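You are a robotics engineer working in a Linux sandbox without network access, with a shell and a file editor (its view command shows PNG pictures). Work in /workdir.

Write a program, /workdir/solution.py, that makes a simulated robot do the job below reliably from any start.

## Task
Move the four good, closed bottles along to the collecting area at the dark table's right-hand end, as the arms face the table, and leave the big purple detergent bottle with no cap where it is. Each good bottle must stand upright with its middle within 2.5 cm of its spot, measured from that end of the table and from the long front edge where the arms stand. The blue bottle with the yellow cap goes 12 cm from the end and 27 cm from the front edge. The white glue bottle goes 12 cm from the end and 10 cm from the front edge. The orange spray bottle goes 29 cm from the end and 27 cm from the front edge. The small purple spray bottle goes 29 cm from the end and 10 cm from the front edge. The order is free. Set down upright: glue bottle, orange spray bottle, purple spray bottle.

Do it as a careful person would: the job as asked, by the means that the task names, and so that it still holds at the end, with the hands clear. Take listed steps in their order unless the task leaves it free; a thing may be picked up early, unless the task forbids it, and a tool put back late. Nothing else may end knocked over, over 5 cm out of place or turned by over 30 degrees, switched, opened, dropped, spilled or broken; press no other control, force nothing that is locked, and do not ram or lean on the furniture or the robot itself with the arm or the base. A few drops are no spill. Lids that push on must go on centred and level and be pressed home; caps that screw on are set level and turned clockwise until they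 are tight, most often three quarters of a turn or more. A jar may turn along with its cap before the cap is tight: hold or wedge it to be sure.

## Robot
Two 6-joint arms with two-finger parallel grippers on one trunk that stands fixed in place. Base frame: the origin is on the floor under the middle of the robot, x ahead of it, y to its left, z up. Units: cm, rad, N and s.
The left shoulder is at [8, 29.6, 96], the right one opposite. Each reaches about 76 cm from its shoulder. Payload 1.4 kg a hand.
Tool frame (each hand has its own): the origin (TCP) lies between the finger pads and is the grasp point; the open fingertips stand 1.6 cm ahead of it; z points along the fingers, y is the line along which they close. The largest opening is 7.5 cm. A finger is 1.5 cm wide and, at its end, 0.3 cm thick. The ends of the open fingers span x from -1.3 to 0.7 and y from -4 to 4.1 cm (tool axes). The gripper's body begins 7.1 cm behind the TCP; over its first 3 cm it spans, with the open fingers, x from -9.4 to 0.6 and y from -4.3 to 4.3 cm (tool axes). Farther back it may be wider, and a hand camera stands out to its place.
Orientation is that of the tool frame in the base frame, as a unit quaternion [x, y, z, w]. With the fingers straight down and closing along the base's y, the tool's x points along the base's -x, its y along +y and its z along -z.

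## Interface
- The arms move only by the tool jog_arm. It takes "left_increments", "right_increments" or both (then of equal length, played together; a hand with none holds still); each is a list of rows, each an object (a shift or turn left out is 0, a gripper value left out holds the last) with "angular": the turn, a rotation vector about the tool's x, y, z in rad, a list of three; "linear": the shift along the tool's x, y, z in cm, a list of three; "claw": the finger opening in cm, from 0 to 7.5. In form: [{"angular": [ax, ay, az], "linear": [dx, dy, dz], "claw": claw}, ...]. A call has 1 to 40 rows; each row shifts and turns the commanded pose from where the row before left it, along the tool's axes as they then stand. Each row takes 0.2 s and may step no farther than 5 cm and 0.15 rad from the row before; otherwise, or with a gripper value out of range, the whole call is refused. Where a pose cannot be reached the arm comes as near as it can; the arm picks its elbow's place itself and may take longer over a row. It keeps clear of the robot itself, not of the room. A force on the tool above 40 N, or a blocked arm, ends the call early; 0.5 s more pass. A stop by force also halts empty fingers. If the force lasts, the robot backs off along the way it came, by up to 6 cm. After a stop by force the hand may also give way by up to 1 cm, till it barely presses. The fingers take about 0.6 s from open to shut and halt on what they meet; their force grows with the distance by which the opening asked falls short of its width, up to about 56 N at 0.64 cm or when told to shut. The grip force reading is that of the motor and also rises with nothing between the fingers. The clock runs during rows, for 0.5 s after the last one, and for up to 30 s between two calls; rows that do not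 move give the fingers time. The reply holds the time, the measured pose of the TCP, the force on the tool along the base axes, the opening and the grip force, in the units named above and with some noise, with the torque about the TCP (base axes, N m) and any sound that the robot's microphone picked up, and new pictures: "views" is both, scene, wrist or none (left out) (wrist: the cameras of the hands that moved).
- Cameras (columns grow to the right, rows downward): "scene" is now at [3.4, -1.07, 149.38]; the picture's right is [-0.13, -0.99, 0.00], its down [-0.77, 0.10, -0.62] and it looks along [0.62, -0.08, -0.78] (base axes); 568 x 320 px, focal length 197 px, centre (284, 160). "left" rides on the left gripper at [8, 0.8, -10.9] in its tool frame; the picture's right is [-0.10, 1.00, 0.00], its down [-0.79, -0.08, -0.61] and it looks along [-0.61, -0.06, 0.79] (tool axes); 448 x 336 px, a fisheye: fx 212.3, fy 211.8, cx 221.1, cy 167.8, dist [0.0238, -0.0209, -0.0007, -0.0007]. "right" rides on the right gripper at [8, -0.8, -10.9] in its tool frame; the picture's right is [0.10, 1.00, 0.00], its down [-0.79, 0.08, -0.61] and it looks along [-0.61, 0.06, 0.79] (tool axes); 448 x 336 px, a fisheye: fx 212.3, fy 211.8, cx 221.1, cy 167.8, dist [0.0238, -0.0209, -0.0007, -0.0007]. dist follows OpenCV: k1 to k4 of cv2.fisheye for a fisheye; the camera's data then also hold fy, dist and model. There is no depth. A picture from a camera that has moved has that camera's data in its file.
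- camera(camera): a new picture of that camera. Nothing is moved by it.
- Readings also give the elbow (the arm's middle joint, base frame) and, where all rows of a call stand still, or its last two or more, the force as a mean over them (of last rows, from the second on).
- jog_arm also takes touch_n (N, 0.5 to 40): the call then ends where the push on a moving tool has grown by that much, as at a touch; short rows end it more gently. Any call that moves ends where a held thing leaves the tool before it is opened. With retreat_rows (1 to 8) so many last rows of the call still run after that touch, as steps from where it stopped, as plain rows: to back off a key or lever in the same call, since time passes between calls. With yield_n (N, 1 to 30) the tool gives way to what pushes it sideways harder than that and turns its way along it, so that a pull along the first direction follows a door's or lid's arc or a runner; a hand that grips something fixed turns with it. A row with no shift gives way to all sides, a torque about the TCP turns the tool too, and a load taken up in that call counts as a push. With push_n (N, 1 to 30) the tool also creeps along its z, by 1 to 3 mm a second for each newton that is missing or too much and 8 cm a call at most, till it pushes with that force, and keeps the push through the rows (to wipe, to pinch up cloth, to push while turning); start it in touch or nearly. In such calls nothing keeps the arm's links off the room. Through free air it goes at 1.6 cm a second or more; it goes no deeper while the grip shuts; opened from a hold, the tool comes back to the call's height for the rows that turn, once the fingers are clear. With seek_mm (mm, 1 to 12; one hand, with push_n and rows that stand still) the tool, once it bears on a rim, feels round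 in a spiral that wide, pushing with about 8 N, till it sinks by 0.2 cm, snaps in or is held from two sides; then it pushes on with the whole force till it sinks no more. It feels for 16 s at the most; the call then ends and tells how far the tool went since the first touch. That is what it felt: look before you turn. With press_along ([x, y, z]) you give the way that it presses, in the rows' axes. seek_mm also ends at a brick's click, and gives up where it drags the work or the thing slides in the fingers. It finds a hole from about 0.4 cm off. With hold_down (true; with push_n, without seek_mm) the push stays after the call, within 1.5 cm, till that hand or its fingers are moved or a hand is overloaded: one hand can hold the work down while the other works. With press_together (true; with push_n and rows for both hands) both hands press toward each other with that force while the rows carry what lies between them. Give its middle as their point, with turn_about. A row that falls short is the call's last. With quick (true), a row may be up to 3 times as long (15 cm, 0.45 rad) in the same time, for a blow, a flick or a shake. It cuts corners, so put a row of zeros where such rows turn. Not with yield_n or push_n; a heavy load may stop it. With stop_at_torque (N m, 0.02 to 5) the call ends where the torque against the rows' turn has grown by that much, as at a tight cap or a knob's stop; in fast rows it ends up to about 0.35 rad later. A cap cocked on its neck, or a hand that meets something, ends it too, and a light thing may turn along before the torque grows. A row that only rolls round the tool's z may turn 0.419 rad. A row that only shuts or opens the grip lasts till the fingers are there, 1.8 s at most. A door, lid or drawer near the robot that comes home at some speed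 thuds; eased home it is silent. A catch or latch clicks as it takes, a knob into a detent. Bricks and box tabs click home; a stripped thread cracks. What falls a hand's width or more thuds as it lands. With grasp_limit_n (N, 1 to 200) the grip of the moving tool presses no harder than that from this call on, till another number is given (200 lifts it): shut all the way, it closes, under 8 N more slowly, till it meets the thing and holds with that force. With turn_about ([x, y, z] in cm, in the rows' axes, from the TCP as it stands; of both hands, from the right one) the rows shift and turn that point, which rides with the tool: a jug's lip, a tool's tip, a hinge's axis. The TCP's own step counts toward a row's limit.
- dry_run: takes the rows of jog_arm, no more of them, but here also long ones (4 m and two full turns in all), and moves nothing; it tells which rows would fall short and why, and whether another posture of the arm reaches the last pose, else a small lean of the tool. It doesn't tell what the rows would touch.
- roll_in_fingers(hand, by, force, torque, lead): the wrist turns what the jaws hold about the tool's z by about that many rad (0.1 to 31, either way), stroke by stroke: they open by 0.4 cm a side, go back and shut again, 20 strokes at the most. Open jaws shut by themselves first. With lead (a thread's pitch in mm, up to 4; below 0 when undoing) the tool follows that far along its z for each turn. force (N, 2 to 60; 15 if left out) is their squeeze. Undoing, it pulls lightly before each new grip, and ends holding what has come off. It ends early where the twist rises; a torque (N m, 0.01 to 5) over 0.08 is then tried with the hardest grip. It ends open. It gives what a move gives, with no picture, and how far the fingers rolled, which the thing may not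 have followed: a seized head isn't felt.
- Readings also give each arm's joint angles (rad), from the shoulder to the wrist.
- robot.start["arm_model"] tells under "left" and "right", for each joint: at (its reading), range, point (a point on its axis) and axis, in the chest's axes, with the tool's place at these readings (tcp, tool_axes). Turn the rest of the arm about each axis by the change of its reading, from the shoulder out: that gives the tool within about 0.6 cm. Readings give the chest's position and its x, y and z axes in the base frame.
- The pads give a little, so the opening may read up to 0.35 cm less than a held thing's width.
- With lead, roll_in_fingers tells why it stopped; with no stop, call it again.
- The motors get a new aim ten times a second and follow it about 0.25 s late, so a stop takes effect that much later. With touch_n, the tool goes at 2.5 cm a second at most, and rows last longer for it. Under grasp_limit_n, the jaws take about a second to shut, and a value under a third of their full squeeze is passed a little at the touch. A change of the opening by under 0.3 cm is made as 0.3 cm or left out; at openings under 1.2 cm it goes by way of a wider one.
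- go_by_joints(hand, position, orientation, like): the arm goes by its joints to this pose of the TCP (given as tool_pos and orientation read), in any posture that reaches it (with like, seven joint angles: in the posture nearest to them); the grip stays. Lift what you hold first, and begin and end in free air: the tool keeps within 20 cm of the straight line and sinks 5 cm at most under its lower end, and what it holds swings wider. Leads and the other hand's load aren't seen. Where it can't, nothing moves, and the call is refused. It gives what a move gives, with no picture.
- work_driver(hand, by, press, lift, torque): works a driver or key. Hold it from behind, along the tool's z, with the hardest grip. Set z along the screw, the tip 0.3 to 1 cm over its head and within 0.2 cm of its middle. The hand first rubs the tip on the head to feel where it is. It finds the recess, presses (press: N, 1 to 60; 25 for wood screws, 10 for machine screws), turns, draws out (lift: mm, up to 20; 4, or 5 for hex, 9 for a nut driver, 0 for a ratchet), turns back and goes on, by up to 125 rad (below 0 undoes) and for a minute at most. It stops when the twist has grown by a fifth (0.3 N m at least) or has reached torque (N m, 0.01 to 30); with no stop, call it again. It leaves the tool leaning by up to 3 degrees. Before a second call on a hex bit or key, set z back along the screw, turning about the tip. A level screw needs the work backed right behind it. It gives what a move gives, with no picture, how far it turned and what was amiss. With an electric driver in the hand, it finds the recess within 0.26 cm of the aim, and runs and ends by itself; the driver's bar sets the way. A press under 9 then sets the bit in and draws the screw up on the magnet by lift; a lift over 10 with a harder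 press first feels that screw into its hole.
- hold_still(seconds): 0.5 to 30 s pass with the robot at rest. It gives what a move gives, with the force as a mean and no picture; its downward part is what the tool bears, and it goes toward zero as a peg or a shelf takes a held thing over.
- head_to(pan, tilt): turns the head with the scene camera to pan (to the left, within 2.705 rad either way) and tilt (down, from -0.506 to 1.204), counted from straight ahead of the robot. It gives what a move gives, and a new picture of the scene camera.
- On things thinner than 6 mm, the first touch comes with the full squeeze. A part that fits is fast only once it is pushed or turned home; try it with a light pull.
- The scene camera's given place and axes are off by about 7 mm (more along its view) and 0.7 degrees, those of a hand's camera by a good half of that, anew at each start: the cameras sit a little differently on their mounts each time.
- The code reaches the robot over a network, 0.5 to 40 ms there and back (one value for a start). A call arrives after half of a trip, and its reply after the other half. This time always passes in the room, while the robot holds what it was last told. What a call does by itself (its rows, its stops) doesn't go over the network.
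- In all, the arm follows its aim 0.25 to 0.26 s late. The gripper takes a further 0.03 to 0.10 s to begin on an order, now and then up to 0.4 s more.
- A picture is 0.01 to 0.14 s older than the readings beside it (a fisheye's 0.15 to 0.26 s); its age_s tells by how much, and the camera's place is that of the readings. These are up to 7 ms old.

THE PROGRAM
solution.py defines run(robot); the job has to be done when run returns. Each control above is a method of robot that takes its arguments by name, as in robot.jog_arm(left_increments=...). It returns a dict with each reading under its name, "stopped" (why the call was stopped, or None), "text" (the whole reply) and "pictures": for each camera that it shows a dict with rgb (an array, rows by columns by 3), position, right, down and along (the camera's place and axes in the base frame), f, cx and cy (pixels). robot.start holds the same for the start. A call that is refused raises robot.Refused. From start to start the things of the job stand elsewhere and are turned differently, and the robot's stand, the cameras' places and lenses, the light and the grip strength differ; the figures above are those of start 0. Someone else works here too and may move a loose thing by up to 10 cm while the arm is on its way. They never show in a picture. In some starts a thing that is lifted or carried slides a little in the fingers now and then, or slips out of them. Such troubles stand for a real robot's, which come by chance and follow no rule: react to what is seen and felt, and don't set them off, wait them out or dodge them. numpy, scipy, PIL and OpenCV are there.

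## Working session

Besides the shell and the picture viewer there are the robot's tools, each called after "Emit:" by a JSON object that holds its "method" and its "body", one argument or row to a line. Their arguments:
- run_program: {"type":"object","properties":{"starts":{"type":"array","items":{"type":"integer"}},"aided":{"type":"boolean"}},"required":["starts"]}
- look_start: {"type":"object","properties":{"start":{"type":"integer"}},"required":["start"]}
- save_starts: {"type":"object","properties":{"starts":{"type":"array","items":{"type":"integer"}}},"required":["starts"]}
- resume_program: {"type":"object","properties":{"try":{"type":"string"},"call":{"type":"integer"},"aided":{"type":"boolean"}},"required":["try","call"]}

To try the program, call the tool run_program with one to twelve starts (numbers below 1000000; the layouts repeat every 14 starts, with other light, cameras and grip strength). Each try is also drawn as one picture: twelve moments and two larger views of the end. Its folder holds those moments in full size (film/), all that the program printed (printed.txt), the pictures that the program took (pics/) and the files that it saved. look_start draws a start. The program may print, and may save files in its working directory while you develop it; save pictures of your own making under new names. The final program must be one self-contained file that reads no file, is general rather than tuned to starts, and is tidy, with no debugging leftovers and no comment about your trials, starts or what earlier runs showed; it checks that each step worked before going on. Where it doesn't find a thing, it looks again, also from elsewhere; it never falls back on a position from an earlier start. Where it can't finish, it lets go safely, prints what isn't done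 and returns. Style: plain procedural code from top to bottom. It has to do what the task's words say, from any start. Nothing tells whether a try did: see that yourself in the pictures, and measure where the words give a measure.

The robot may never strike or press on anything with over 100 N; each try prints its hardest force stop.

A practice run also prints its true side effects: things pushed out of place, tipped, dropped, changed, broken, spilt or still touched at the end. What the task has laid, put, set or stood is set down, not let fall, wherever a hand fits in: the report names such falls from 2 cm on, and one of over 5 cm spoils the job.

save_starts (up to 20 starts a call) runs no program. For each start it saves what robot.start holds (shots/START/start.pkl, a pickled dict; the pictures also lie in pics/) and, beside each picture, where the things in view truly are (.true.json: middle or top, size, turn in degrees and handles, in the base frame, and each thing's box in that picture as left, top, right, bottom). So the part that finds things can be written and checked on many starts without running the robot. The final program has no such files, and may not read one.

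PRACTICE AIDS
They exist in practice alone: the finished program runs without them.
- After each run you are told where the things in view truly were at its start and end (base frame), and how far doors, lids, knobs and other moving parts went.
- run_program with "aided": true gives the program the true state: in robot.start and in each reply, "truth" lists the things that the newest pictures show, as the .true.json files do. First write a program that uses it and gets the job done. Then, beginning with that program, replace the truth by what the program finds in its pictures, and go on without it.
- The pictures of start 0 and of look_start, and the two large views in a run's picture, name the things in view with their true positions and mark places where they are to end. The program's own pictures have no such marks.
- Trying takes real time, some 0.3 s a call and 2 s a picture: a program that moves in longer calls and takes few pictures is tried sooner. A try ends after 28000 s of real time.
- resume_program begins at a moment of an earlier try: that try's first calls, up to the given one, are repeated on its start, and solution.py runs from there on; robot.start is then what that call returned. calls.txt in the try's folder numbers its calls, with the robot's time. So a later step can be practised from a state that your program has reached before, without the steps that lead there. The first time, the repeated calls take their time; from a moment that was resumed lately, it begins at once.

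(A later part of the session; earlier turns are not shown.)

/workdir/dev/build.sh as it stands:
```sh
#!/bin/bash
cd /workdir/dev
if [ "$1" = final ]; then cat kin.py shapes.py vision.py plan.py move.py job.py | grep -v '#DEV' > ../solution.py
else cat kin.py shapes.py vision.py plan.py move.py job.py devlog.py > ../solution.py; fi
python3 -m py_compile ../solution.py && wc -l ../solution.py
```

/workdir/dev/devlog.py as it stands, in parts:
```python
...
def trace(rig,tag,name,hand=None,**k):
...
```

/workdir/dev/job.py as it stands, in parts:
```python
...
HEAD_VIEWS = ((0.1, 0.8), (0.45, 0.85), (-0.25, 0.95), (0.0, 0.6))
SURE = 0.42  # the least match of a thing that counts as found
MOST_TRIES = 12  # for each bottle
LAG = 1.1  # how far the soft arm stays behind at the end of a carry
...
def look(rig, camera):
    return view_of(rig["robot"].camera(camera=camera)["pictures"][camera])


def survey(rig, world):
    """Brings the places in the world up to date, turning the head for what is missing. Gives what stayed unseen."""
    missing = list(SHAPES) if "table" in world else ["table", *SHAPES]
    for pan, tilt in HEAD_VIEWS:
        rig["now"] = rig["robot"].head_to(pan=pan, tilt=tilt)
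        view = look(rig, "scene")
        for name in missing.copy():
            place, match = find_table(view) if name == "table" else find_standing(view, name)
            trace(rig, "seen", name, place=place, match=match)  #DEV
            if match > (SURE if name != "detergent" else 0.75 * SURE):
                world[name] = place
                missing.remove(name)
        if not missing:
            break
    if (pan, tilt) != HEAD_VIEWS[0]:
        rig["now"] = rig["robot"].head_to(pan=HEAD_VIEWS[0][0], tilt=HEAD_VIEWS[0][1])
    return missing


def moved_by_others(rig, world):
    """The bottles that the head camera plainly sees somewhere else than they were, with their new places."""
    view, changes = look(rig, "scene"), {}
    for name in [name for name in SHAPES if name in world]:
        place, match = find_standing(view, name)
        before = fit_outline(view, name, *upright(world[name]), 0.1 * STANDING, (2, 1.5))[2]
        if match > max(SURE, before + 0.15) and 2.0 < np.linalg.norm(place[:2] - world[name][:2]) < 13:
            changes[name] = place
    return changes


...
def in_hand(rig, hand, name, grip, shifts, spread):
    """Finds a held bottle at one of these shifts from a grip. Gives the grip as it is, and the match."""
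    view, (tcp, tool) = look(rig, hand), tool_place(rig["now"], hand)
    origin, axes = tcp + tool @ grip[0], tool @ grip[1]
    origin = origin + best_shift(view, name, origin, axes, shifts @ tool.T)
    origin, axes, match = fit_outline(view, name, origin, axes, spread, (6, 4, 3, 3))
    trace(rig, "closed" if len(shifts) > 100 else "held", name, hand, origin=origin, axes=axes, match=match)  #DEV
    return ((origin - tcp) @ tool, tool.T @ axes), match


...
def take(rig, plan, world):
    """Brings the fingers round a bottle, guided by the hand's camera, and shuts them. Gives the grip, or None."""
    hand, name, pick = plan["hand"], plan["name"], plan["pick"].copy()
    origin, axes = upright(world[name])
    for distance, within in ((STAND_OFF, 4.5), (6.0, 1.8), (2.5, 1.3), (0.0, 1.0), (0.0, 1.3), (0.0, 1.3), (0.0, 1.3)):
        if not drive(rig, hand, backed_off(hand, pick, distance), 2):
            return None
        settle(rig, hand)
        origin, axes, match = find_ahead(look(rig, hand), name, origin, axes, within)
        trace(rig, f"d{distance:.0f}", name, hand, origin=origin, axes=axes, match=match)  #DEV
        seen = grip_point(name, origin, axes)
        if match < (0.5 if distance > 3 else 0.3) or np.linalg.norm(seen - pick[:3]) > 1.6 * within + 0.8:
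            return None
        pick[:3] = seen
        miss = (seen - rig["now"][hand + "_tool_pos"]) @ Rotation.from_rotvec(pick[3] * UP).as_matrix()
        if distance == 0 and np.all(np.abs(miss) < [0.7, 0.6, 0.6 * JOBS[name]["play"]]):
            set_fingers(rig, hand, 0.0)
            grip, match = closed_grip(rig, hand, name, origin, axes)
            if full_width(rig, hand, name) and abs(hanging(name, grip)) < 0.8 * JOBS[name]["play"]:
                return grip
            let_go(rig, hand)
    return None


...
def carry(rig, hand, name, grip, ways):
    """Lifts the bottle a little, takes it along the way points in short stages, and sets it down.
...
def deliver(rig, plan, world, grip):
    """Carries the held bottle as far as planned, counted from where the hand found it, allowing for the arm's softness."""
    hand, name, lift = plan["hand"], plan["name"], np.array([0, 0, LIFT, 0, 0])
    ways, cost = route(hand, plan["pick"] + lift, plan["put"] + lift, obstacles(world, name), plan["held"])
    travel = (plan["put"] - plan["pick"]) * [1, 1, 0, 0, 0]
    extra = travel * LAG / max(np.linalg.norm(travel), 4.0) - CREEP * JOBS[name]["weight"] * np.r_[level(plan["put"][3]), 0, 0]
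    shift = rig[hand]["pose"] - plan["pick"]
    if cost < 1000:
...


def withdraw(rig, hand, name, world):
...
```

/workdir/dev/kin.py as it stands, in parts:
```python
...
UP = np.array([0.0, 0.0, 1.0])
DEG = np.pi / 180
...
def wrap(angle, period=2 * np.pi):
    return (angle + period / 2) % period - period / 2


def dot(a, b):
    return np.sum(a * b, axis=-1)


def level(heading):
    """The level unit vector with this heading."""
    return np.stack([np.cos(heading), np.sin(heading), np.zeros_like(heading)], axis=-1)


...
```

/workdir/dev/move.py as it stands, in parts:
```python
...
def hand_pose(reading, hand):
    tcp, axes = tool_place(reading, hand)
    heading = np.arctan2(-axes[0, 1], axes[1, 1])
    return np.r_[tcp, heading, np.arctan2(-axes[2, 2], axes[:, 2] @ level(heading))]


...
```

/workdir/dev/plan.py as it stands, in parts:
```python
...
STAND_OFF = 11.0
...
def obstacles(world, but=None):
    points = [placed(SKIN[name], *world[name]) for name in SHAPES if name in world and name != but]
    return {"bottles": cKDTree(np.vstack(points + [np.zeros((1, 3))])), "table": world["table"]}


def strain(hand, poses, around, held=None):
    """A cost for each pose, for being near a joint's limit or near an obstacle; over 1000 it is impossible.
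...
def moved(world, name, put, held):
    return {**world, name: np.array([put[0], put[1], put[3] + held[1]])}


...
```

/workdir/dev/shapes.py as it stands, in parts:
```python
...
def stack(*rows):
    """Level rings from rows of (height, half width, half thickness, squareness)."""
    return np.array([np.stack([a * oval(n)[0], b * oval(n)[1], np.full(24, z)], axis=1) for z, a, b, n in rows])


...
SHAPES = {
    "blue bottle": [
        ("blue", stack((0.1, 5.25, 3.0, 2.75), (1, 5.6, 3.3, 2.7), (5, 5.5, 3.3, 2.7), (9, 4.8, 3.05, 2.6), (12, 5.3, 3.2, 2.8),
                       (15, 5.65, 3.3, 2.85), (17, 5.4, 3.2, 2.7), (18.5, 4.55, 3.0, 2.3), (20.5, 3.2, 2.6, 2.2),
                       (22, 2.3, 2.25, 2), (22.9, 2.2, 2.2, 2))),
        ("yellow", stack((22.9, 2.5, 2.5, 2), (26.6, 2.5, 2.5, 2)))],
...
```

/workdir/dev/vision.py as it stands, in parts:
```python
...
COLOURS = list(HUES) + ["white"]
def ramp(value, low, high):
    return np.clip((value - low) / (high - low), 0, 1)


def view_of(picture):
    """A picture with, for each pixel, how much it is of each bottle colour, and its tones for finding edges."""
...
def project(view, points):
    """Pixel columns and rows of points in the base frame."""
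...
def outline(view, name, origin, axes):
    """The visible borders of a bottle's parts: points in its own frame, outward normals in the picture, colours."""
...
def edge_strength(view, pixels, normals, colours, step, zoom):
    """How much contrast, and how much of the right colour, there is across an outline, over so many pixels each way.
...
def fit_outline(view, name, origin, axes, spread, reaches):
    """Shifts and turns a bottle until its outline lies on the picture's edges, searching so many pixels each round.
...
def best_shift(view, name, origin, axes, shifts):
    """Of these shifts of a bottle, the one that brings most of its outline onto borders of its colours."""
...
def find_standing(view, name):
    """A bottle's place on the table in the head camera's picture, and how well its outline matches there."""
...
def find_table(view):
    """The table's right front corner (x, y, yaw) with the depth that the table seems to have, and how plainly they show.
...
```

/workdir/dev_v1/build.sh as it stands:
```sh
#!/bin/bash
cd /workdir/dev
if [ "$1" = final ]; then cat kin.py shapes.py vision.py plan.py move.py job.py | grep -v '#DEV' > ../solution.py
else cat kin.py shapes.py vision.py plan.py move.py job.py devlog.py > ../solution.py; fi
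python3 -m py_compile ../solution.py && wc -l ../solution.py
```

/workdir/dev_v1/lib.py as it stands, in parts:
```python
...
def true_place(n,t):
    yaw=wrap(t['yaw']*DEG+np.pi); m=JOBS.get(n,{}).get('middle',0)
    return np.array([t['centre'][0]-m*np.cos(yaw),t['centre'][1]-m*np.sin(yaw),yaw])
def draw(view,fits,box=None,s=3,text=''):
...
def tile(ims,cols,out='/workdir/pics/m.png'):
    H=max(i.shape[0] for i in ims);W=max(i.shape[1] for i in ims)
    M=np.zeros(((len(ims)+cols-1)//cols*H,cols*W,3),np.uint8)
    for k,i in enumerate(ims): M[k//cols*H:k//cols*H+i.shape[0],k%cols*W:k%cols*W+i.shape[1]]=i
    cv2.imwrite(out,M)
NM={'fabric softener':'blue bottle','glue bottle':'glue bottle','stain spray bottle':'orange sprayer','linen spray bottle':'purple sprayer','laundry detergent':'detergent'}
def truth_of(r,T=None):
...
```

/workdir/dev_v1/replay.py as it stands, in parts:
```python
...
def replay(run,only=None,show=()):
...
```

```bash
cd /workdir && cat dev/show.py; grep -E 'm0\.([0-4]|5[0-5])' runs/010_start67/details.txt runs/010_start60/details.txt runs/011_start71/details.txt| grep -v seen | cut -c1-190
```

```text
exec(open('/workdir/dev/lib.py').read())
L=pickle.load(open(f'runs/{sys.argv[1]}/log.pkl','rb')); calls=list(map(int,sys.argv[2:])); ims=[]
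for e in L:
    if e['call'] in calls and e.get('pic') is not None:
        v=view_of(e['pic']); n=e['name']; t=f"{e['call']} {e['tag']} m{e['match']:.2f}"
        if 'origin' in e: ims.append(draw(v,[(n,e['origin'],e['axes'])],(100,0,350,250),1.3,t))
        elif n!='table':
            u=project(v,np.r_[e['place'][:2],90]); ims.append(draw(v,[(n,*upright(e['place']))],(max(0,u[0]-40),max(0,u[1]-40),u[0]+40,u[1]+40),4,t))
tile(ims,4)
runs/010_start67/details.txt:11 d6     bl m0.50 err[-0.2  0.   0.2] z104.2 L0.0 w7.5 grip[ 1.5 -0.6  5.8] | [57.1, 22.0] tilt0 foot0.0
runs/010_start67/details.txt:14 d2     bl m0.39 err[0.  0.2 0.1] z103.8 L0.0 w7.5 grip[0.2 0.3 1.9] | [57.1, 22.0] tilt0 foot0.0
runs/010_start67/details.txt:16 d0     bl m0.50 err[-0.   0.1  0.1] z103.7 L0.0 w7.5 grip[-0.3  0.5 -0.5] | [57.1, 22.0] tilt0 foot0.0
runs/010_start67/details.txt:18 closed bl m0.38 err[-0.1  0.2  0.1] z103.6 L0.0 w4.86 grip[-0.3  0.2 -0.6] | [57.1, 22.0] tilt0 foot0.0
runs/010_start67/details.txt:23 held   bl m0.36 err[-0.3  0.1 -0. ] z105.7 L12.5 w4.82 grip[-0.3  0.3 -0.6] | [57.3, 22.0] tilt2 foot1.2
runs/010_start67/details.txt:26 held   bl m0.39 err[0.1 0.8 0.3] z106.0 L11.8 w4.81 grip[-0.4  0.2 -0.6] | [57.9, 14.6] tilt3 foot2.4
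runs/010_start67/details.txt:28 held   bl m0.48 err[0.5 0.7 0.1] z105.6 L11.8 w4.81 grip[-0.3  0.2 -0.6] | [59.8, 6.3] tilt2 foot2.3
runs/010_start67/details.txt:30 held   bl m0.33 err[0.6 0.7 0.2] z105.6 L11.8 w4.8 grip[ 1.1  0.3 -0.6] | [61.5, -2.0] tilt2 foot2.4
runs/010_start67/details.txt:34 held   bl m0.31 err[0.6 0.7 0.1] z106.8 L10.8 w4.79 grip[ 1.3  0.3 -0.6] | [63.1, -10.5] tilt2 foot3.7
runs/010_start60/details.txt:19 closed bl m0.51 err[-0.2  0.2  0. ] z104.9 L0.0 w4.81 grip[ 0.2 -0.2 -1.1] | [50.2, 23.2] tilt0 foot0.0
runs/010_start60/details.txt:25 held   bl m0.51 err[0.  0.1 0. ] z107.1 L9.5 w4.79 grip[ 0.2 -0.2 -1.1] | [50.3, 23.5] tilt1 foot1.6
runs/010_start60/details.txt:30 held   bl m0.45 err[0.3 0.5 0. ] z107.0 L12.5 w4.77 grip[ 0.2 -0.2 -1.1] | [54.6, 16.9] tilt1 foot1.8
runs/010_start60/details.txt:34 held   bl m0.55 err[0.1 0.5 0.3] z107.3 L10.9 w4.77 grip[ 0.1 -0.2 -1.1] | [58.9, 10.0] tilt1 foot2.4
runs/010_start60/details.txt:41 held   bl m0.44 err[-0.2  0.4  0.3] z107.4 L9.4 w4.75 grip[ 0.1 -0.2 -1.1] | [67.4, -3.6] tilt2 foot2.7
runs/010_start60/details.txt:46 held   bl m0.52 err[ 0.4  0.3 -0.2] z106.8 L12.1 w4.75 grip[ 0.1 -0.2 -1.1] | [69.1, -11.3] tilt2 foot2.0
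runs/010_start60/details.txt:51 held   bl m0.36 err[0.4 0.4 0.1] z106.8 L10.4 w4.75 grip[ 0.2 -0.2 -1.1] | [66.1, -18.0] tilt2 foot2.3
runs/010_start60/details.txt:54 held   bl m0.50 err[ 0.5  0.2 -0.1] z106.4 L11.2 w4.75 grip[ 0.2 -0.2 -1.1] | [61.9, -24.3] tilt3 foot2.0
runs/010_start60/details.txt:81 held   bl m0.51 err[ 0.4  0.  -0.1] z106.1 L11.9 w4.83 grip[ 0.2 -0.3 -0.1] | [62.1, -23.8] tilt2 foot1.4
runs/010_start60/details.txt:85 held   bl m0.54 err[0.6 0.1 0.3] z106.5 L10.4 w4.83 grip[ 0.3 -0.3 -0.1] | [61.8, -25.9] tilt2 foot1.9
runs/011_start71/details.txt:18 closed bl m0.51 err[ 0.  -0.1  0.2] z104.0 L0.0 w4.81 grip[-0.   0.3 -0.1] | [52.0, 23.4] tilt0 foot0.0
runs/011_start71/details.txt:23 held   bl m0.52 err[ 0.2 -0.  -0.3] z105.9 L12.1 w4.81 grip[-0.   0.3 -0.1] | [52.0, 23.6] tilt1 foot1.2
runs/011_start71/details.txt:29 held   bl m0.50 err[0.3 0.3 0.3] z106.2 L11.0 w4.81 grip[-0.1  0.3 -0.1] | [57.0, 7.7] tilt1 foot2.3
runs/011_start71/details.txt:36 held   bl m0.55 err[0.5 0.  0.1] z105.8 L11.7 w4.81 grip[-0.1  0.3 -0.1] | [62.3, -18.1] tilt1 foot2.4
```

```bash
cd /workdir && cat > /tmp/g.py <<'E'
exec(open('/workdir/dev/lib.py').read())
ims=[]
for run,calls in (('010_start67',(9,11,14,16,18,28,30,34)),('010_start60',(19,51)),('011_start71',(18,29))):
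  for e in pickle.load(open(f'runs/{run}/log.pkl','rb')):
    if (e['call'] in calls or run=='010_start67' and e['tag']=='d11' and e['call']<11) and e.get('pic') is not None and 'origin' in e:
        ims.append(draw(view_of(e['pic']),[(e['name'],e['origin'],e['axes'])],(70,0,380,280),1.4,f"{run[-2:]} {e['call']} {e['tag']} m{e['match']:.2f}"))
tile(ims,4)
E
python3 /tmp/g.py
```

```text
(no output)
```

View /workdir/pics/m.png

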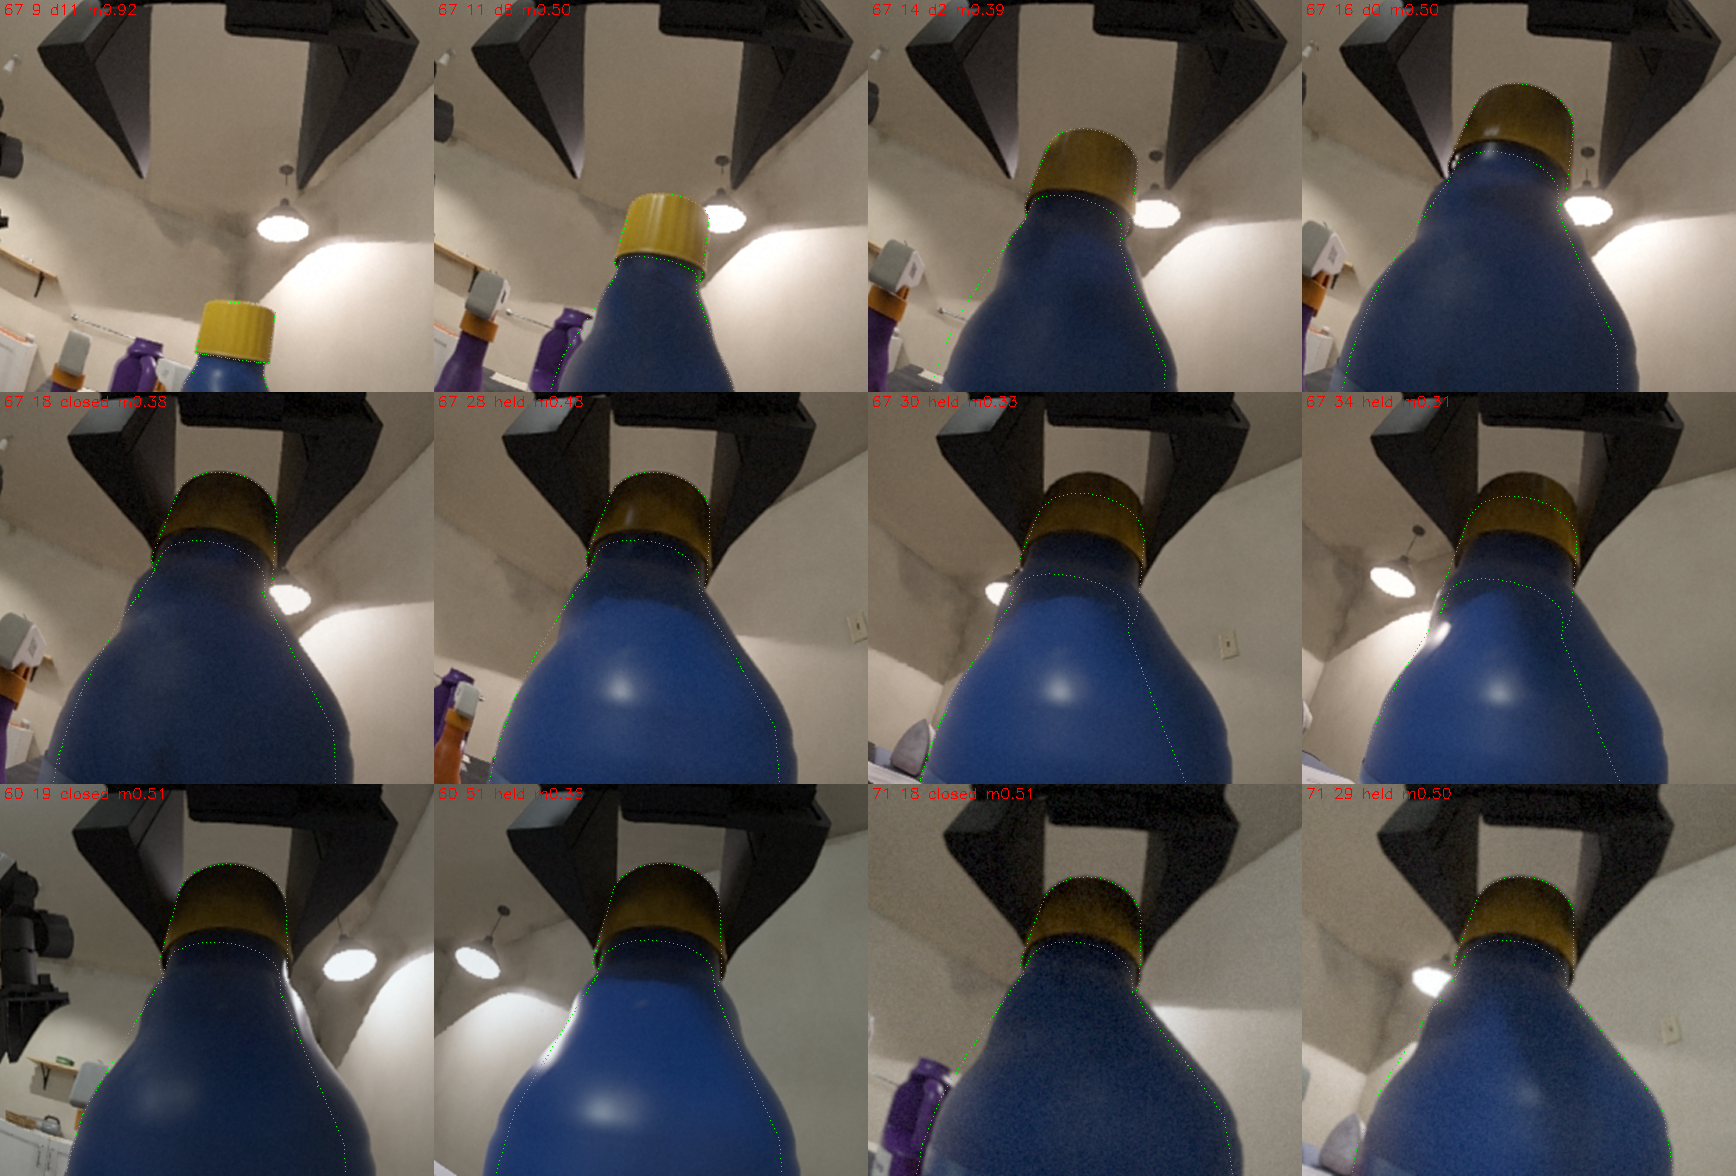

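```bash
cd /workdir && cat > dev/refine2.py <<'E'
exec(open('/workdir/dev/lib.py').read())
from scipy.optimize import least_squares
n='blue bottle'; S=[]
for run in sorted(glob.glob('runs/01[01]*/log.pkl')):
    L=pickle.load(open(run,'rb')); seen=set()
    for e in L:
        if e['tag']=='plan': k=e['call']
        if e['name']==n and e['tag'] in('d6','d0') and (k,e['tag']) not in seen:
            seen.add((k,e['tag'])); ty=true_place(n,e['T'][n])[2]; a=e['axes']
            a=a@Rotation.from_rotvec(wrap(ty-np.arctan2(a[1,0],a[0,0]),np.pi)*UP).as_matrix()
            h=hand_pose(e['now'],e['hand'])[3]
            S.append([view_of(e['pic']),e['origin'],a,abs(wrap(ty-h,np.pi))/DEG])
S.sort(key=lambda s:s[3]); S=S[:22]+S[22::3]; print(len(S),[round(s[3]) for s in S])
Z=[15,16.5,17.7,18.7,19.6,20.4,21.1,21.8,22.9]
old=np.array([(15, 5.65, 3.3, 2.85), (17, 5.4, 3.2, 2.7), (18.5, 4.55, 3.0, 2.3), (20.5, 3.2, 2.6, 2.2),(22, 2.3, 2.25, 2), (22.9, 2.2, 2.2, 2)])
p=np.array([[np.interp(z,old[:,0],old[:,k]) for k in(1,2,3)] for z in Z]).ravel(); p0=p.copy()
low=[(0.1, 5.25, 3.0, 2.75), (1, 5.6, 3.3, 2.7), (5, 5.5, 3.3, 2.7), (9, 4.8, 3.05, 2.6), (12, 5.3, 3.2, 2.8)]
def rings(p): return stack(*low,*[(z,*r) for z,r in zip(Z,p.reshape(-1,3))])
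def setp(p): SHAPES[n][0]=('blue',rings(p))
for it,reach in enumerate((14,12,10,8,6,5,4)):
    setp(p); R0=rings(p); D=[(rings(p+.01*np.eye(len(p))[i])-R0)/.01 for i in range(len(p))]; A=[];B=[];W=[];ms=[]
    flat=np.vstack([np.linspace(a,b,8) for a,b in zip(R0,R0[1:])]).reshape(-1,3); tree=cKDTree(flat)
    Df=np.array([np.vstack([np.linspace(a,b,8) for a,b in zip(d,d[1:])]).reshape(-1,3) for d in D])
    for s in S:
        v=s[0]; s[1],s[2],m=fit_outline(v,n,s[1],s[2],np.array([1,1,1,.03,.03,.02]),(5,3)); ms.append(m)
        pts,nr,c=outline(v,n,s[1],s[2]); px=project(v,s[1]+pts@s[2].T); top=np.abs(nr[:,0])>.45
        k=(c==COLOURS.index('blue'))&top; pts,nr,c,px=pts[k],nr[k],c[k],px[k]
        off=np.arange(-reach,reach+.01,.5); con,bel=edge_strength(v,px[:,None]+off[:,None]*nr[:,None],nr[:,None],c[:,None],1.6,25)
        st=con*bel; b=st.argmax(1); w=ramp(st[np.arange(len(b)),b],.1,.35)
        J=np.stack([dot(project(v,s[1]+(pts+.01*d)@s[2].T)-px,nr)/.01 for d in Df[:,tree.query(pts)[1]]],1)
        A.append(J);B.append(off[b]);W.append(w)
    A=np.vstack(A);B=np.concatenate(B);W=np.concatenate(W); d=np.zeros(len(p))
    for _ in range(5):
        w=W/(1+((B-A@d)/(reach/3))**2); d=np.linalg.solve((A.T*w)@A+np.eye(len(p))*300,(A.T*w)@B-60*(p-p0))
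    p=p+d; print(it,np.mean(ms).round(3),np.sort(ms)[:6],flush=True)
print(np.c_[Z,p.reshape(-1,3)])
E
python3 dev/refine2.py
```

```text
36 [5, 5, 9, 9, 16, 16, 24, 24, 34, 34, 38, 38, 38, 39, 39, 39, 41, 41, 49, 49, 49, 49, 49, 50, 51, 51, 52, 52, 53, 53, 56, 57, 62, 63, 77, 83]
0 0.817 [0.46 0.49 0.58 0.6  0.63 0.63]
1 0.851 [0.5  0.54 0.62 0.67 0.68 0.69]
2 0.853 [0.51 0.55 0.63 0.67 0.68 0.69]
3 0.854 [0.5  0.54 0.63 0.67 0.68 0.7 ]
4 0.857 [0.51 0.53 0.62 0.67 0.68 0.71]
5 0.857 [0.5  0.54 0.63 0.67 0.68 0.71]
6 0.857 [0.51 0.54 0.64 0.67 0.68 0.7 ]
[[15.    5.73  3.26  2.6 ]
 [16.5   5.62  3.26  2.52]
 [17.7   5.1   2.92  2.55]
 [18.7   4.4   2.52  2.52]
 [19.6   3.81  2.52  2.42]
 [20.4   3.28  2.6   2.27]
 [21.1   2.82  2.59  2.01]
 [21.8   2.33  2.28  2.12]
 [22.9   2.36  2.25  1.75]]
```

```bash
cd /workdir && cat dev/replay.py; python3 - <<'E'
def sub(f,a,b):
    s=open(f).read(); assert s.count(a)==1,(f,a); open(f,'w').write(s.replace(a,b))
sub('dev/shapes.py','''(15, 5.65, 3.3, 2.85), (17, 5.4, 3.2, 2.7), (18.5, 4.55, 3.0, 2.3), (20.5, 3.2, 2.6, 2.2),
                       (22, 2.3, 2.25, 2), (22.9, 2.2, 2.2, 2))),''','''(15, 5.7, 3.3, 2.7), (16.5, 5.6, 3.25, 2.55), (17.7, 5.1, 2.95, 2.55), (18.7, 4.4, 2.65, 2.5),
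                       (20.4, 3.28, 2.55, 2.25), (21.8, 2.35, 2.3, 2), (22.9, 2.25, 2.25, 2))),''')
E
```

```text
exec(open('/workdir/dev/lib.py').read())
np.set_printoptions(precision=1)
WITHIN={'d11':4.5,'d6':1.8,'d2':1.3,'d0':1.0}
def trace(*a,**k): pass
def replay(run,only=None,show=()):
    L=pickle.load(open(f'/workdir/runs/{run}/log.pkl','rb')); ims=[]; W={}; line=''; out=[]
    for e in L:
        tag,n=e['tag'],e['name']
        if tag=='seen' and e['match']>SURE: W[n]=e['place']
        if tag=='plan': plan=e['plan']; line and print(line); line=''
        if 'origin' not in e or (only and n[:2] not in only): continue
        h=e['hand']; tcp,tool=tool_place(e['now'],h)
        rig={'now':e['now'],'robot':type('R',(),{'camera':lambda s,camera:{'pictures':{camera:e['pic']}}})()}
        if tag=='d11': o,a=upright(W[n]); line=f"{run[4:]} {n[:2]}/{h[0]} {e['call']}"
        if tag in WITHIN: o,a,m=find_ahead(view_of(e['pic']),n,o,a,WITHIN[tag])
        elif tag=='closed':
            (ro,ra),m=closed_grip(rig,h,n,o,a); grip=(ro,ra); o,a=tcp+tool@ro,tool@ra
        else:
            (ro,ra),m=held_grip(rig,h,n,grip); o,a=tcp+tool@ro,tool@ra
        g=grip_point(n,o,a)
        if tag in WITHIN:
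            if tag=='d11': g0=g
            line+=f" {tag}:{m:.2f}"+('' if tag=='d11' else f"{(g-g0)@tool}".replace('  ',' ')); g0=g
        elif tag=='closed': line+=f"\n     closed w{e['now'][h+'_width']}:{m:.2f}{(g-tcp)@tool} was{(g0-tcp)@tool} |"
        else: line+=f" {m:.2f}/{(grip_point(n,*grip)-grip_point(n,ro,ra))@grip[1][:,2]:.1f}"
        out.append((tag,n,m))
        if e['call'] in show: ims.append(draw(view_of(e['pic']),[(n,o,a)],(100,0,350,250),1.3,f"{e['call']} {tag} m{m:.2f}"))
    print(line)
    if ims: tile(ims,4)
    return out
if __name__=='__main__':
    for run in sys.argv[1].split(','): replay(run,sys.argv[2].split(',') if len(sys.argv)>2 else None,list(map(int,sys.argv[3:])))
```

```bash
cd /workdir && cat > dev/t10.py <<'E'
arg=__import__('sys').argv[1]
__name__='x'
exec(open('/workdir/dev/replay.py').read())
import io,contextlib,re
o0=outline; RMAX=float(arg)
def outline(view,name,origin,axes):
    p,n,c=o0(view,name,origin,axes)
    k=(np.hypot(p[:,0],p[:,1])<RMAX)|('dist' not in view)
    return p[k],n[k],c[k]
runs=[r[5:] for r in sorted(glob.glob('runs/01[01]*'))]; O=[]; buf=io.StringIO()
with contextlib.redirect_stdout(buf):
    for r in runs: O+=replay(r,sys.argv[2].split(','))
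for n in sorted({o[1] for o in O}):
    print(arg,n,{t:np.round(np.percentile([o[2] for o in O if o[0]==t and o[1]==n],[0,10,50]),2).tolist() for t in ('d11','d6','d2','d0','closed','held')})
for l in buf.getvalue().split('\n'):
    if 'start' in l: head=l.split(' d11')[0]
    sl=[float(x) for x in re.findall(r'/(-?\d\.\d)',l)]
    if sl and max(map(abs,sl))>.25: print('  ',head,sl)
E
export OMP_NUM_THREADS=1 OPENBLAS_NUM_THREADS=1; (python3 dev/t10.py 99 bl > /tmp/o1 & python3 dev/t10.py 3.8 bl > /tmp/o2; wait); cat /tmp/o1 /tmp/o2
```

```text
99 blue bottle {'d11': [0.79, 0.9, 0.96], 'd6': [0.53, 0.74, 0.95], 'd2': [0.39, 0.66, 0.89], 'd0': [0.48, 0.69, 0.89], 'closed': [0.33, 0.57, 0.82], 'held': [0.25, 0.53, 0.75]}
   start67 bl/r 9 [0.1, -0.0, -0.0, 2.2, -0.1]
   start69 bl/l 9 [0.0, -0.0, 0.1, 0.1, 0.5]
3.8 blue bottle {'d11': [0.81, 0.92, 0.96], 'd6': [0.58, 0.76, 0.94], 'd2': [0.43, 0.74, 0.88], 'd0': [0.55, 0.67, 0.85], 'closed': [0.35, 0.53, 0.77], 'held': [0.28, 0.5, 0.72]}
   start60 bl/r 68 [1.2, 1.2]
   start67 bl/r 9 [2.4, -0.0, 0.1, 2.3, -0.1]
```

```bash
cd /workdir && python3 - <<'E'
def sub(f,a,b):
    s=open(f).read(); assert s.count(a)==1,(f,a); open(f,'w').write(s.replace(a,b))
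sub('dev/job.py','''    origin = origin + best_shift(view, name, origin, axes, shifts @ tool.T)
    origin, axes, match = fit_outline(view, name, origin, axes, spread, (6, 4, 3, 3))
''','''    guesses = (origin, origin + best_shift(view, name, origin, axes, shifts @ tool.T))
    origin, axes, match = max((fit_outline(view, name, guess, axes, spread, (6, 4, 3, 3)) for guess in guesses), key=lambda fit: fit[2])
''')
E
export OMP_NUM_THREADS=1 OPENBLAS_NUM_THREADS=1; (python3 dev/t10.py 99 bl,gl > /tmp/o1 & python3 dev/t10.py 99 or,pu > /tmp/o2; wait); cat /tmp/o1 /tmp/o2
```

```text
99 blue bottle {'d11': [0.79, 0.9, 0.96], 'd6': [0.53, 0.74, 0.95], 'd2': [0.39, 0.66, 0.89], 'd0': [0.48, 0.69, 0.89], 'closed': [0.4, 0.57, 0.83], 'held': [0.38, 0.55, 0.76]}
99 glue bottle {'d11': [0.66, 0.7, 0.8], 'd6': [0.69, 0.76, 0.85], 'd2': [0.71, 0.74, 0.83], 'd0': [0.65, 0.71, 0.78], 'closed': [0.65, 0.68, 0.76], 'held': [0.53, 0.66, 0.77]}
   start60 gl/r 140 [0.0, 0.4]
   start65 gl/r 103 [0.0, -0.0, 0.0, 0.1, 0.1, 0.4]
99 orange sprayer {'d11': [0.7, 0.76, 0.84], 'd6': [0.6, 0.7, 0.79], 'd2': [0.58, 0.62, 0.72], 'd0': [0.62, 0.64, 0.7], 'closed': [0.64, 0.75, 0.79], 'held': [0.66, 0.73, 0.79]}
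99 purple sprayer {'d11': [0.71, 0.75, 0.84], 'd6': [0.69, 0.71, 0.83], 'd2': [0.64, 0.76, 0.81], 'd0': [0.72, 0.74, 0.8], 'closed': [0.75, 0.78, 0.88], 'held': [0.71, 0.79, 0.85]}
   start58 or/l 117 [0.0, 0.7, 0.7, 0.7, 0.7, 0.7]
   start60 or/l 211 [0.1, 0.5, 0.5, 0.5, 0.5, 0.6, 0.6]
   start65 pu/l 170 [-0.0, 0.0, 0.3, 0.3, 0.3, 0.3, 0.3]
   start65 or/l 209 [0.1, 0.3, 0.4, 0.9, 0.8, 0.9]
   start101 or/l 46 [0.1, 0.1, 0.1, 0.1, 0.1, 0.4, 0.4]
   start104 or/r 45 [0.0, -0.0, 0.3, 0.3]
   start112 or/l 90 [0.0, 0.7, 1.0, 0.7, 1.3]
   start112 pu/l 200 [0.3, 0.3, 0.3, 0.3, 0.3, 0.3, 0.3]
   start112 pu/l 265 [0.0, 0.7]
   start82 pu/l 177 [1.8]
```

```bash
cd /workdir && grep -A7 '^177 ' runs/011_start82/details.txt | cut -c1-170;  grep -E '^(18[0-9]|19[0-9]) ' runs/011_start82/details.txt | cut -c1-170 | head -8; python3 - <<'E'
def sub(f,a,b):
    s=open(f).read(); assert s.count(a)==1,(f,a); open(f,'w').write(s.replace(a,b))
j='dev/job.py'
s=open(j).read()
a=s.index('def survey'); b=s.index('def moved_by_others')
s=s[:a]+'''def survey(rig, world):
    """Brings the places in the world up to date, turning the head for what is unsure. Gives what stayed unseen."""
    best = dict.fromkeys(SHAPES if "table" in world else ["table", *SHAPES], FAINT)
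    for pan, tilt in HEAD_VIEWS:
        rig["now"] = rig["robot"].head_to(pan=pan, tilt=tilt)
        view = look(rig, "scene")
        for name in [name for name in best if best[name] < SURE]:
            place, match = find_table(view) if name == "table" else find_standing(view, name)
            trace(rig, "seen", name, place=place, match=match)  #DEV
            if match > best[name]:
                world[name], best[name] = place, match
        if min(best.values()) >= SURE:
            break
    if (pan, tilt) != HEAD_VIEWS[0]:
        rig["now"] = rig["robot"].head_to(pan=HEAD_VIEWS[0][0], tilt=HEAD_VIEWS[0][1])
    return [name for name in best if best[name] == FAINT]


'''+s[b:]
open(j,'w').write(s)
sub(j,"SURE = 0.42  # the least match of a thing that counts as found\n","SURE, FAINT = 0.45, 0.35  # the match that ends the search for a thing, and the least that counts as found\n")
sub(j,'''    for distance, within in ((STAND_OFF, 4.5), (6.0, 1.8), (2.5, 1.3), (0.0, 1.0), (0.0, 1.3), (0.0, 1.3), (0.0, 1.3)):
''','''    for distance, within, least in APPROACH:
''')
sub(j,'''        if match < (0.5 if distance > 3 else 0.3) or np.linalg.norm(seen - pick[:3]) > 1.6 * within + 0.8:
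''','''        if match < least or np.linalg.norm(seen - pick[:3]) > 1.6 * within + 0.8 or np.linalg.norm((seen - plan["pick"][:3])[:2]) > 5.5:
''')
sub(j,"MOST_TRIES = 12","# The stops on the way to a grip: distance, how far round the guess to search, the least match.\nAPPROACH = ((STAND_OFF, 4.5, 0.5), (6.0, 1.8, 0.35), (2.5, 1.3, 0.25), (0.0, 1.0, 0.25)) + 3 * ((0.0, 1.3, 0.25),)\nMOST_TRIES = 12")
sub(j,'''    shift = rig[hand]["pose"] - plan["pick"]
    if cost < 1000:
        carry(rig, hand, name, grip, ways + shift + np.outer([0, 0, 0.5, 1], extra))
        world.update(moved(world, name, rig[hand]["pose"] - shift - extra, plan["held"]))
''','''    shift = rig[hand]["pose"] - plan["pick"]
    aim = extra + shift * 3.2 / max(np.linalg.norm(shift[:2]), 3.2)
    if cost < 1000:
        carry(rig, hand, name, grip, ways + shift + np.outer([0, 0, 0.5, 1], aim - shift))
        world.update(moved(world, name, rig[hand]["pose"] - aim, plan["held"]))
''')
E
cp dev/devlog.py /tmp/devlog.bak; cat >> dev/devlog.py <<'E'
_plan_next,_moved=plan_next,moved_by_others; FAKED=set(); BLIND=[0]
def plan_next(world,names,failed):
    p=_plan_next(world,names,failed)
    if p and p['name'] not in FAKED:
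        n=p['name']; FAKED.add(n); rng=np.random.default_rng(int(world[n][0]*1000))
        for _ in range(8):
            d=rng.uniform(3,10)*level(np.array(rng.uniform(0,6.28))); w={**world,n:world[n]+d}
            q=_plan_next(w,[n],failed)
            if q and q['cost']<30 and strain(q['hand'],np.linspace(q['come'][:-1],q['come'][1:],12),obstacles(world)).max()<1000:
                BLIND[0]=int(rng.random()<.6); print('FAKE',n,d[:2],'blind' if BLIND[0] else ''); world.update(w); return q
    return p
def moved_by_others(rig,world):
    if BLIND[0]: BLIND[0]=0; return {}
    return _moved(rig,world)
E
dev/build.sh; cp /tmp/devlog.bak dev/devlog.py
```

```text
177 d11    pu m0.81 err[-0.1  0.  -0.2] z105.2 L0.0 w7.49 grip[-0.9 -1.3 10.3] | [41.6, 33.7] tilt0 foot0.0
179 d6     pu m0.71 err[ 0.1 -0.1  0.1] z104.2 L0.0 w7.49 grip[0.2 0.7 5.4] | [41.6, 33.7] tilt0 foot0.0
182 d2     pu m0.75 err[ 0.2 -0.1  0.1] z102.9 L0.0 w7.49 grip[0.1 0.4 3.2] | [41.6, 33.7] tilt0 foot0.0
184 d0     pu m0.76 err[ 0. -0. -0.] z101.4 L0.0 w7.49 grip[0.1 0.  0.1] | [41.6, 33.7] tilt0 foot0.0
186 closed pu m0.91 err[0.2 0.  0. ] z101.5 L0.0 w2.44 grip[ 0.1 -0.   0.3] | [42.2, 33.8] tilt1 foot0.0
189 held   pu m0.79 err[0.1 0.3 0.3] z104.0 L5.5 w2.38 grip[ 1.8 -0.1  1.1] | [41.7, 33.9] tilt3 foot0.6
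193 early  pu err[0.3 0.2 0.1] z103.2 L0.0 w2.38
195 open   pu err[0.  0.3 0.1] z103.2 L0.0 w7.49
182 d2     pu m0.75 err[ 0.2 -0.1  0.1] z102.9 L0.0 w7.49 grip[0.1 0.4 3.2] | [41.6, 33.7] tilt0 foot0.0
184 d0     pu m0.76 err[ 0. -0. -0.] z101.4 L0.0 w7.49 grip[0.1 0.  0.1] | [41.6, 33.7] tilt0 foot0.0
186 closed pu m0.91 err[0.2 0.  0. ] z101.5 L0.0 w2.44 grip[ 0.1 -0.   0.3] | [42.2, 33.8] tilt1 foot0.0
189 held   pu m0.79 err[0.1 0.3 0.3] z104.0 L5.5 w2.38 grip[ 1.8 -0.1  1.1] | [41.7, 33.9] tilt3 foot0.6
193 early  pu err[0.3 0.2 0.1] z103.2 L0.0 w2.38
195 open   pu err[0.  0.3 0.1] z103.2 L0.0 w7.49
944 ../solution.py
```

Emit:
{"method": "run_program", "body": {
  "starts": [115,117,120,122],
  "aided": true
}}

```text
start 115: the program ran to its end; ended at 527 s after 289 calls; force stops 0; side effects: none; picture: runs/012_start115/film.png
truly, at the start (base frame, cm): fabric softener middle [62.5, 13.9, 93.1], turned -90.0 degrees; table right end top [58.5, -19.0, 80.0], turned -90.0 degrees; glue bottle middle [45.9, 14.4, 88.7], turned -136.0 degrees; stain spray bottle middle [59.5, 40.6, 91.2], turned -90.0 degrees; linen spray bottle middle [45.2, 42.2, 91.2], turned -90.0 degrees; linen spray bottle trigger middle [45.2, 45.3, 98.0], turned to -0.0 degrees (shut 0.0, open 20.0); stain spray bottle trigger middle [59.5, 43.7, 98.0], turned to -0.0 degrees (shut 0.0, open 20.0); lid middle [62.5, 13.9, 104.8], turned -90.0 degrees; chevron reflector middle [70.4, 17.0, 80.0], its own corners [[67.7, 20.8, 80.0], [67.7, 13.2, 80.0], [74.0, 17.0, 80.0], [74.0, 17.0, 80.0]], 100% lying open; laundry detergent middle [59.0, 59.2, 94.1], turned -90.0 degrees
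truly, at the end (base frame, cm): fabric softener middle [66.3, -24.5, 93.1], turned -119.0 degrees; table right end top [58.5, -19.0, 80.0], turned -90.0 degrees; glue bottle middle [48.2, -24.9, 88.7], turned 178.0 degrees; stain spray bottle middle [66.5, -8.9, 91.2], turned 145.0 degrees; linen spray bottle middle [49.0, -9.1, 91.2], turned 134.0 degrees; laundry detergent middle [59.0, 59.2, 94.1], turned -90.0 degrees; linen spray bottle trigger middle [51.1, -11.3, 98.0], turned to -0.0 degrees (shut 0.0, open 20.0); lid middle [66.3, -24.5, 104.8], turned -119.0 degrees
truly, parts that move: linen spray bottle trigger turns from 0 (shut) to 20 (open) degrees: -0 at the start, -0 to -0 on the way, -0 at the end; stain spray bottle trigger turns from 0 (shut) to 20 (open) degrees: -0 at the start, -0 to -0 on the way, -0 at the end
FAKE blue bottle [ 3.4 -6.6] blind
9 CHANGES {'blue bottle': array([61.1, 14. ,  1.9])} {'blue bottle': [62.5, 13.9, 93.1]}
FAKE orange sprayer [ 8.8 -1.3] 
FAKE glue bottle [ 6.7 -0.8] 
137 CHANGES {'glue bottle': array([45.4, 14.6,  0.8])} {'glue bottle': [45.9, 14.4, 88.7]}
FAKE purple sprayer [ 1.4 -9.5] blind
TRIES  | bl/r MOVED | bl/r c ok | or/l | or/l c ok | or/l off2.9 c ok | gl/r MOVED | gl/r c lost | gl/r c ok | pu/l | pu/l c ok | pu/l off2.4 c ok
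seen {'bl': [0.3, 1.4], 'or': [0.3, -0.2], 'gl': [-0.6, 0.8], 'pu': [-0.2, -0.4]}
true {'bl': [0.3, 1.5], 'or': [0.5, 0.1], 'gl': [-0.8, 1.1], 'pu': [0.0, -0.1]} tilt [0, 0, 0, 0]

start 117: the program ran to its end; ended at 437 s after 253 calls; force stops 0; side effects: none; picture: runs/012_start117/film.png
truly, at the start (base frame, cm): fabric softener middle [69.2, 4.4, 93.1], turned -90.0 degrees; table right end top [53.5, -19.0, 80.0], turned -90.0 degrees; glue bottle middle [41.9, 5.5, 88.7], turned 71.0 degrees; stain spray bottle middle [57.4, 14.2, 91.2], turned -90.0 degrees; linen spray bottle middle [42.4, 19.1, 91.2], turned -90.0 degrees; linen spray bottle trigger middle [42.4, 22.2, 98.0], turned to -0.0 degrees (shut 0.0, open 20.0); laundry detergent middle [54.0, 38.4, 94.1], turned -90.0 degrees; stain spray bottle trigger middle [57.4, 17.3, 98.0], turned to -0.0 degrees (shut 0.0, open 20.0); chevron reflector middle [65.4, 17.0, 80.0], its own corners [[62.7, 20.8, 80.0], [62.7, 13.2, 80.0], [69.0, 17.0, 80.0], [69.0, 17.0, 80.0]], 100% lying open; lid middle [69.2, 4.4, 104.8], turned -90.0 degrees
truly, at the end (base frame, cm): fabric softener middle [61.1, -26.2, 93.1], turned -114.0 degrees; table right end top [53.5, -19.0, 80.0], turned -90.0 degrees; glue bottle middle [44.6, -25.4, 88.8], turned 10.0 degrees; stain spray bottle middle [61.6, -8.7, 91.2], turned -158.0 degrees; linen spray bottle middle [44.6, -9.0, 91.2], turned -140.0 degrees; laundry detergent middle [54.0, 38.4, 94.1], turned -90.0 degrees; lid middle [61.1, -26.2, 104.8], turned -114.0 degrees; linen spray bottle trigger middle [46.9, -7.1, 98.0], turned to -0.0 degrees (shut 0.0, open 20.0)
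truly, parts that move: linen spray bottle trigger turns from 0 (shut) to 20 (open) degrees: -0 at the start, -0 to -0 on the way, -0 at the end; stain spray bottle trigger turns from 0 (shut) to 20 (open) degrees: -0 at the start, -0 to -0 on the way, -0 at the end
FAKE blue bottle [-5.  -2.3] blind
9 CHANGES {'blue bottle': array([68.1,  3.8,  1.5])} {'blue bottle': [69.2, 4.4, 93.1]}
FAKE orange sprayer [3.6 4.8] blind
64 CHANGES {'orange sprayer': array([56.9, 13.1,  1.2])} {'orange sprayer': [57.7, 14.6, 91.2]}
FAKE glue bottle [0.9 4.1] blind
FAKE purple sprayer [4.6 3. ] blind
196 CHANGES {'purple sprayer': array([42.1, 18. ,  1.5])} {'purple sprayer': [42.6, 19.2, 91.2]}
TRIES  | bl/r MOVED | bl/r c ok | or/r c MOVED ok | or/r off4.4 c ok | gl/r c ok | gl/r off4.4 c ok | pu/r c MOVED ok | pu/r off5.0 c ok
seen {'bl': [0.3, 0.1], 'or': [0.4, 0.3], 'gl': [0.9, 0.5], 'pu': [0.5, -0.1]}
true {'bl': [0.1, -0.2], 'or': [0.6, 0.3], 'gl': [0.6, 0.6], 'pu': [0.6, 0.0]} tilt [0, 0, 0, 0]

start 120: the program ran to its end; ended at 487 s after 252 calls; force stops 0; side effects: none; picture: runs/012_start120/film.png
truly, at the start (base frame, cm): fabric softener middle [56.6, 14.0, 93.1], turned -90.0 degrees; table right end top [58.5, -24.0, 80.0], turned -90.0 degrees; glue bottle middle [45.8, 15.1, 88.7], turned -168.0 degrees; stain spray bottle middle [55.8, 37.6, 91.2], turned -90.0 degrees; linen spray bottle middle [45.7, 38.3, 91.2], turned -90.0 degrees; linen spray bottle trigger middle [45.7, 41.4, 98.0], turned to -0.0 degrees (shut 0.0, open 20.0); stain spray bottle trigger middle [55.8, 40.7, 98.0], turned to -0.0 degrees (shut 0.0, open 20.0); lid middle [56.6, 14.0, 104.8], turned -90.0 degrees; laundry detergent middle [59.0, 54.6, 94.1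], turned -90.0 degrees; chevron reflector middle [70.4, 12.0, 80.0], its own corners [[67.7, 15.8, 80.0], [67.7, 8.2, 80.0], [74.0, 12.0, 80.0], [74.0, 12.0, 80.0]], 100% lying open
truly, at the end (base frame, cm): fabric softener middle [65.4, -32.2, 93.1], turned -157.0 degrees; table right end top [58.5, -24.0, 80.0], turned -90.0 degrees; glue bottle middle [48.3, -31.7, 88.7], turned 102.0 degrees; stain spray bottle middle [66.7, -14.1, 91.2], turned 138.0 degrees; linen spray bottle middle [48.7, -14.2, 91.2], turned 132.0 degrees; linen spray bottle trigger middle [50.7, -16.5, 98.0], turned to -0.0 degrees (shut 0.0, open 20.0); laundry detergent middle [59.0, 54.6, 94.1], turned -90.0 degrees; lid middle [65.4, -32.2, 104.8], turned -157.0 degrees
truly, parts that move: linen spray bottle trigger turns from 0 (shut) to 20 (open) degrees: -0 at the start, -0 to -0 on the way, -0 at the end; stain spray bottle trigger turns from 0 (shut) to 20 (open) degrees: -0 at the start, -0 to -0 on the way, -0 at the end
FAKE blue bottle [ 4.5 -2.4] 
6 CHANGES {'blue bottle': array([56.9, 13.6,  1.7])} {'blue bottle': [56.6, 14.0, 93.1]}
FAKE glue bottle [ 2.7 -1.3] 
51 CHANGES {'glue bottle': array([46.6, 15. ,  0.5])} {'glue bottle': [45.8, 15.1, 88.7]}
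FAKE purple sprayer [-4.2 -5.7] blind
101 CHANGES {'purple sprayer': array([46.7, 37.5,  1.6])} {'purple sprayer': [45.7, 38.3, 91.2]}
FAKE orange sprayer [ 4.3 -2.1] blind
TRIES  | bl/r MOVED | bl/r c ok | gl/r MOVED | gl/r c ok | pu/r MOVED | pu/l c lost | pu/l c ok | or/l c ok | or/l off2.4 c ok
seen {'bl': [-0.6, -1.0], 'or': [0.4, 0.4], 'gl': [-0.4, -0.7], 'pu': [-0.4, 0.0]}
true {'bl': [-0.6, -1.2], 'or': [0.7, -0.1], 'gl': [-0.7, -0.7], 'pu': [-0.3, -0.2]} tilt [0, 0, 0, 0]

start 122: the program ran to its end; ended at 396 s after 230 calls; force stops 0; side effects: none; picture: runs/012_start122/film.png
truly, at the start (base frame, cm): fabric softener middle [62.6, 11.8, 93.1], turned -90.0 degrees; table right end top [58.5, -19.0, 80.0], turned -90.0 degrees; glue bottle middle [49.6, 22.6, 88.7], turned 3.0 degrees; stain spray bottle middle [59.0, 34.9, 91.2], turned -90.0 degrees; linen spray bottle middle [49.2, 33.0, 91.2], turned -90.0 degrees; linen spray bottle trigger middle [49.2, 36.1, 98.0], turned to -0.0 degrees (shut 0.0, open 20.0); lid middle [62.6, 11.8, 104.8], turned -90.0 degrees; laundry detergent middle [59.0, 58.4, 94.1], turned -90.0 degrees
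truly, at the end (base frame, cm): fabric softener middle [66.0, -27.4, 93.2], turned -128.0 degrees; table right end top [58.5, -19.0, 80.0], turned -90.0 degrees; glue bottle middle [47.6, -26.4, 88.8], turned -44.0 degrees; stain spray bottle middle [66.0, -10.4, 91.2], turned 136.0 degrees; linen spray bottle middle [49.3, -10.7, 91.2], turned 137.0 degrees; laundry detergent middle [59.0, 58.4, 94.1], turned -90.0 degrees; linen spray bottle trigger middle [51.6, -12.8, 98.0], turned to -0.0 degrees (shut 0.0, open 20.0); lid middle [66.0, -27.4, 104.9], turned -128.0 degrees
truly, parts that move: linen spray bottle trigger turns from 0 (shut) to 20 (open) degrees: -0 at the start, -0 to -0 on the way, -0 at the end; stain spray bottle trigger turns from 0 (shut) to 20 (open) degrees: -0 at the start, -0 to -0 on the way, -0 at the end
FAKE blue bottle [ 0.3 -4.4] blind
9 CHANGES {'blue bottle': array([63.4, 11.3,  1.5])} {'blue bottle': [62.6, 11.8, 93.1]}
FAKE glue bottle [-4.1 -0.9] blind
FAKE purple sprayer [2.3 3.2] 
131 CHANGES {'purple sprayer': array([49.9, 31.8,  1.5])} {'purple sprayer': [49.2, 33.0, 91.2]}
FAKE orange sprayer [1.8 7.4] 
TRIES  | bl/r MOVED | bl/r c ok | gl/r c ok | gl/r off5.0 c ok | pu/l MOVED | pu/l c ok | or/l | or/l c ok
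seen {'bl': [0.3, -1.0], 'or': [0.0, -0.6], 'gl': [-0.9, -0.2], 'pu': [0.5, -1.0]}
true {'bl': [0.0, -1.4], 'or': [0.0, -1.4], 'gl': [-1.4, -0.4], 'pu': [0.3, -1.7]} tilt [0, 0, 0, 0]
```

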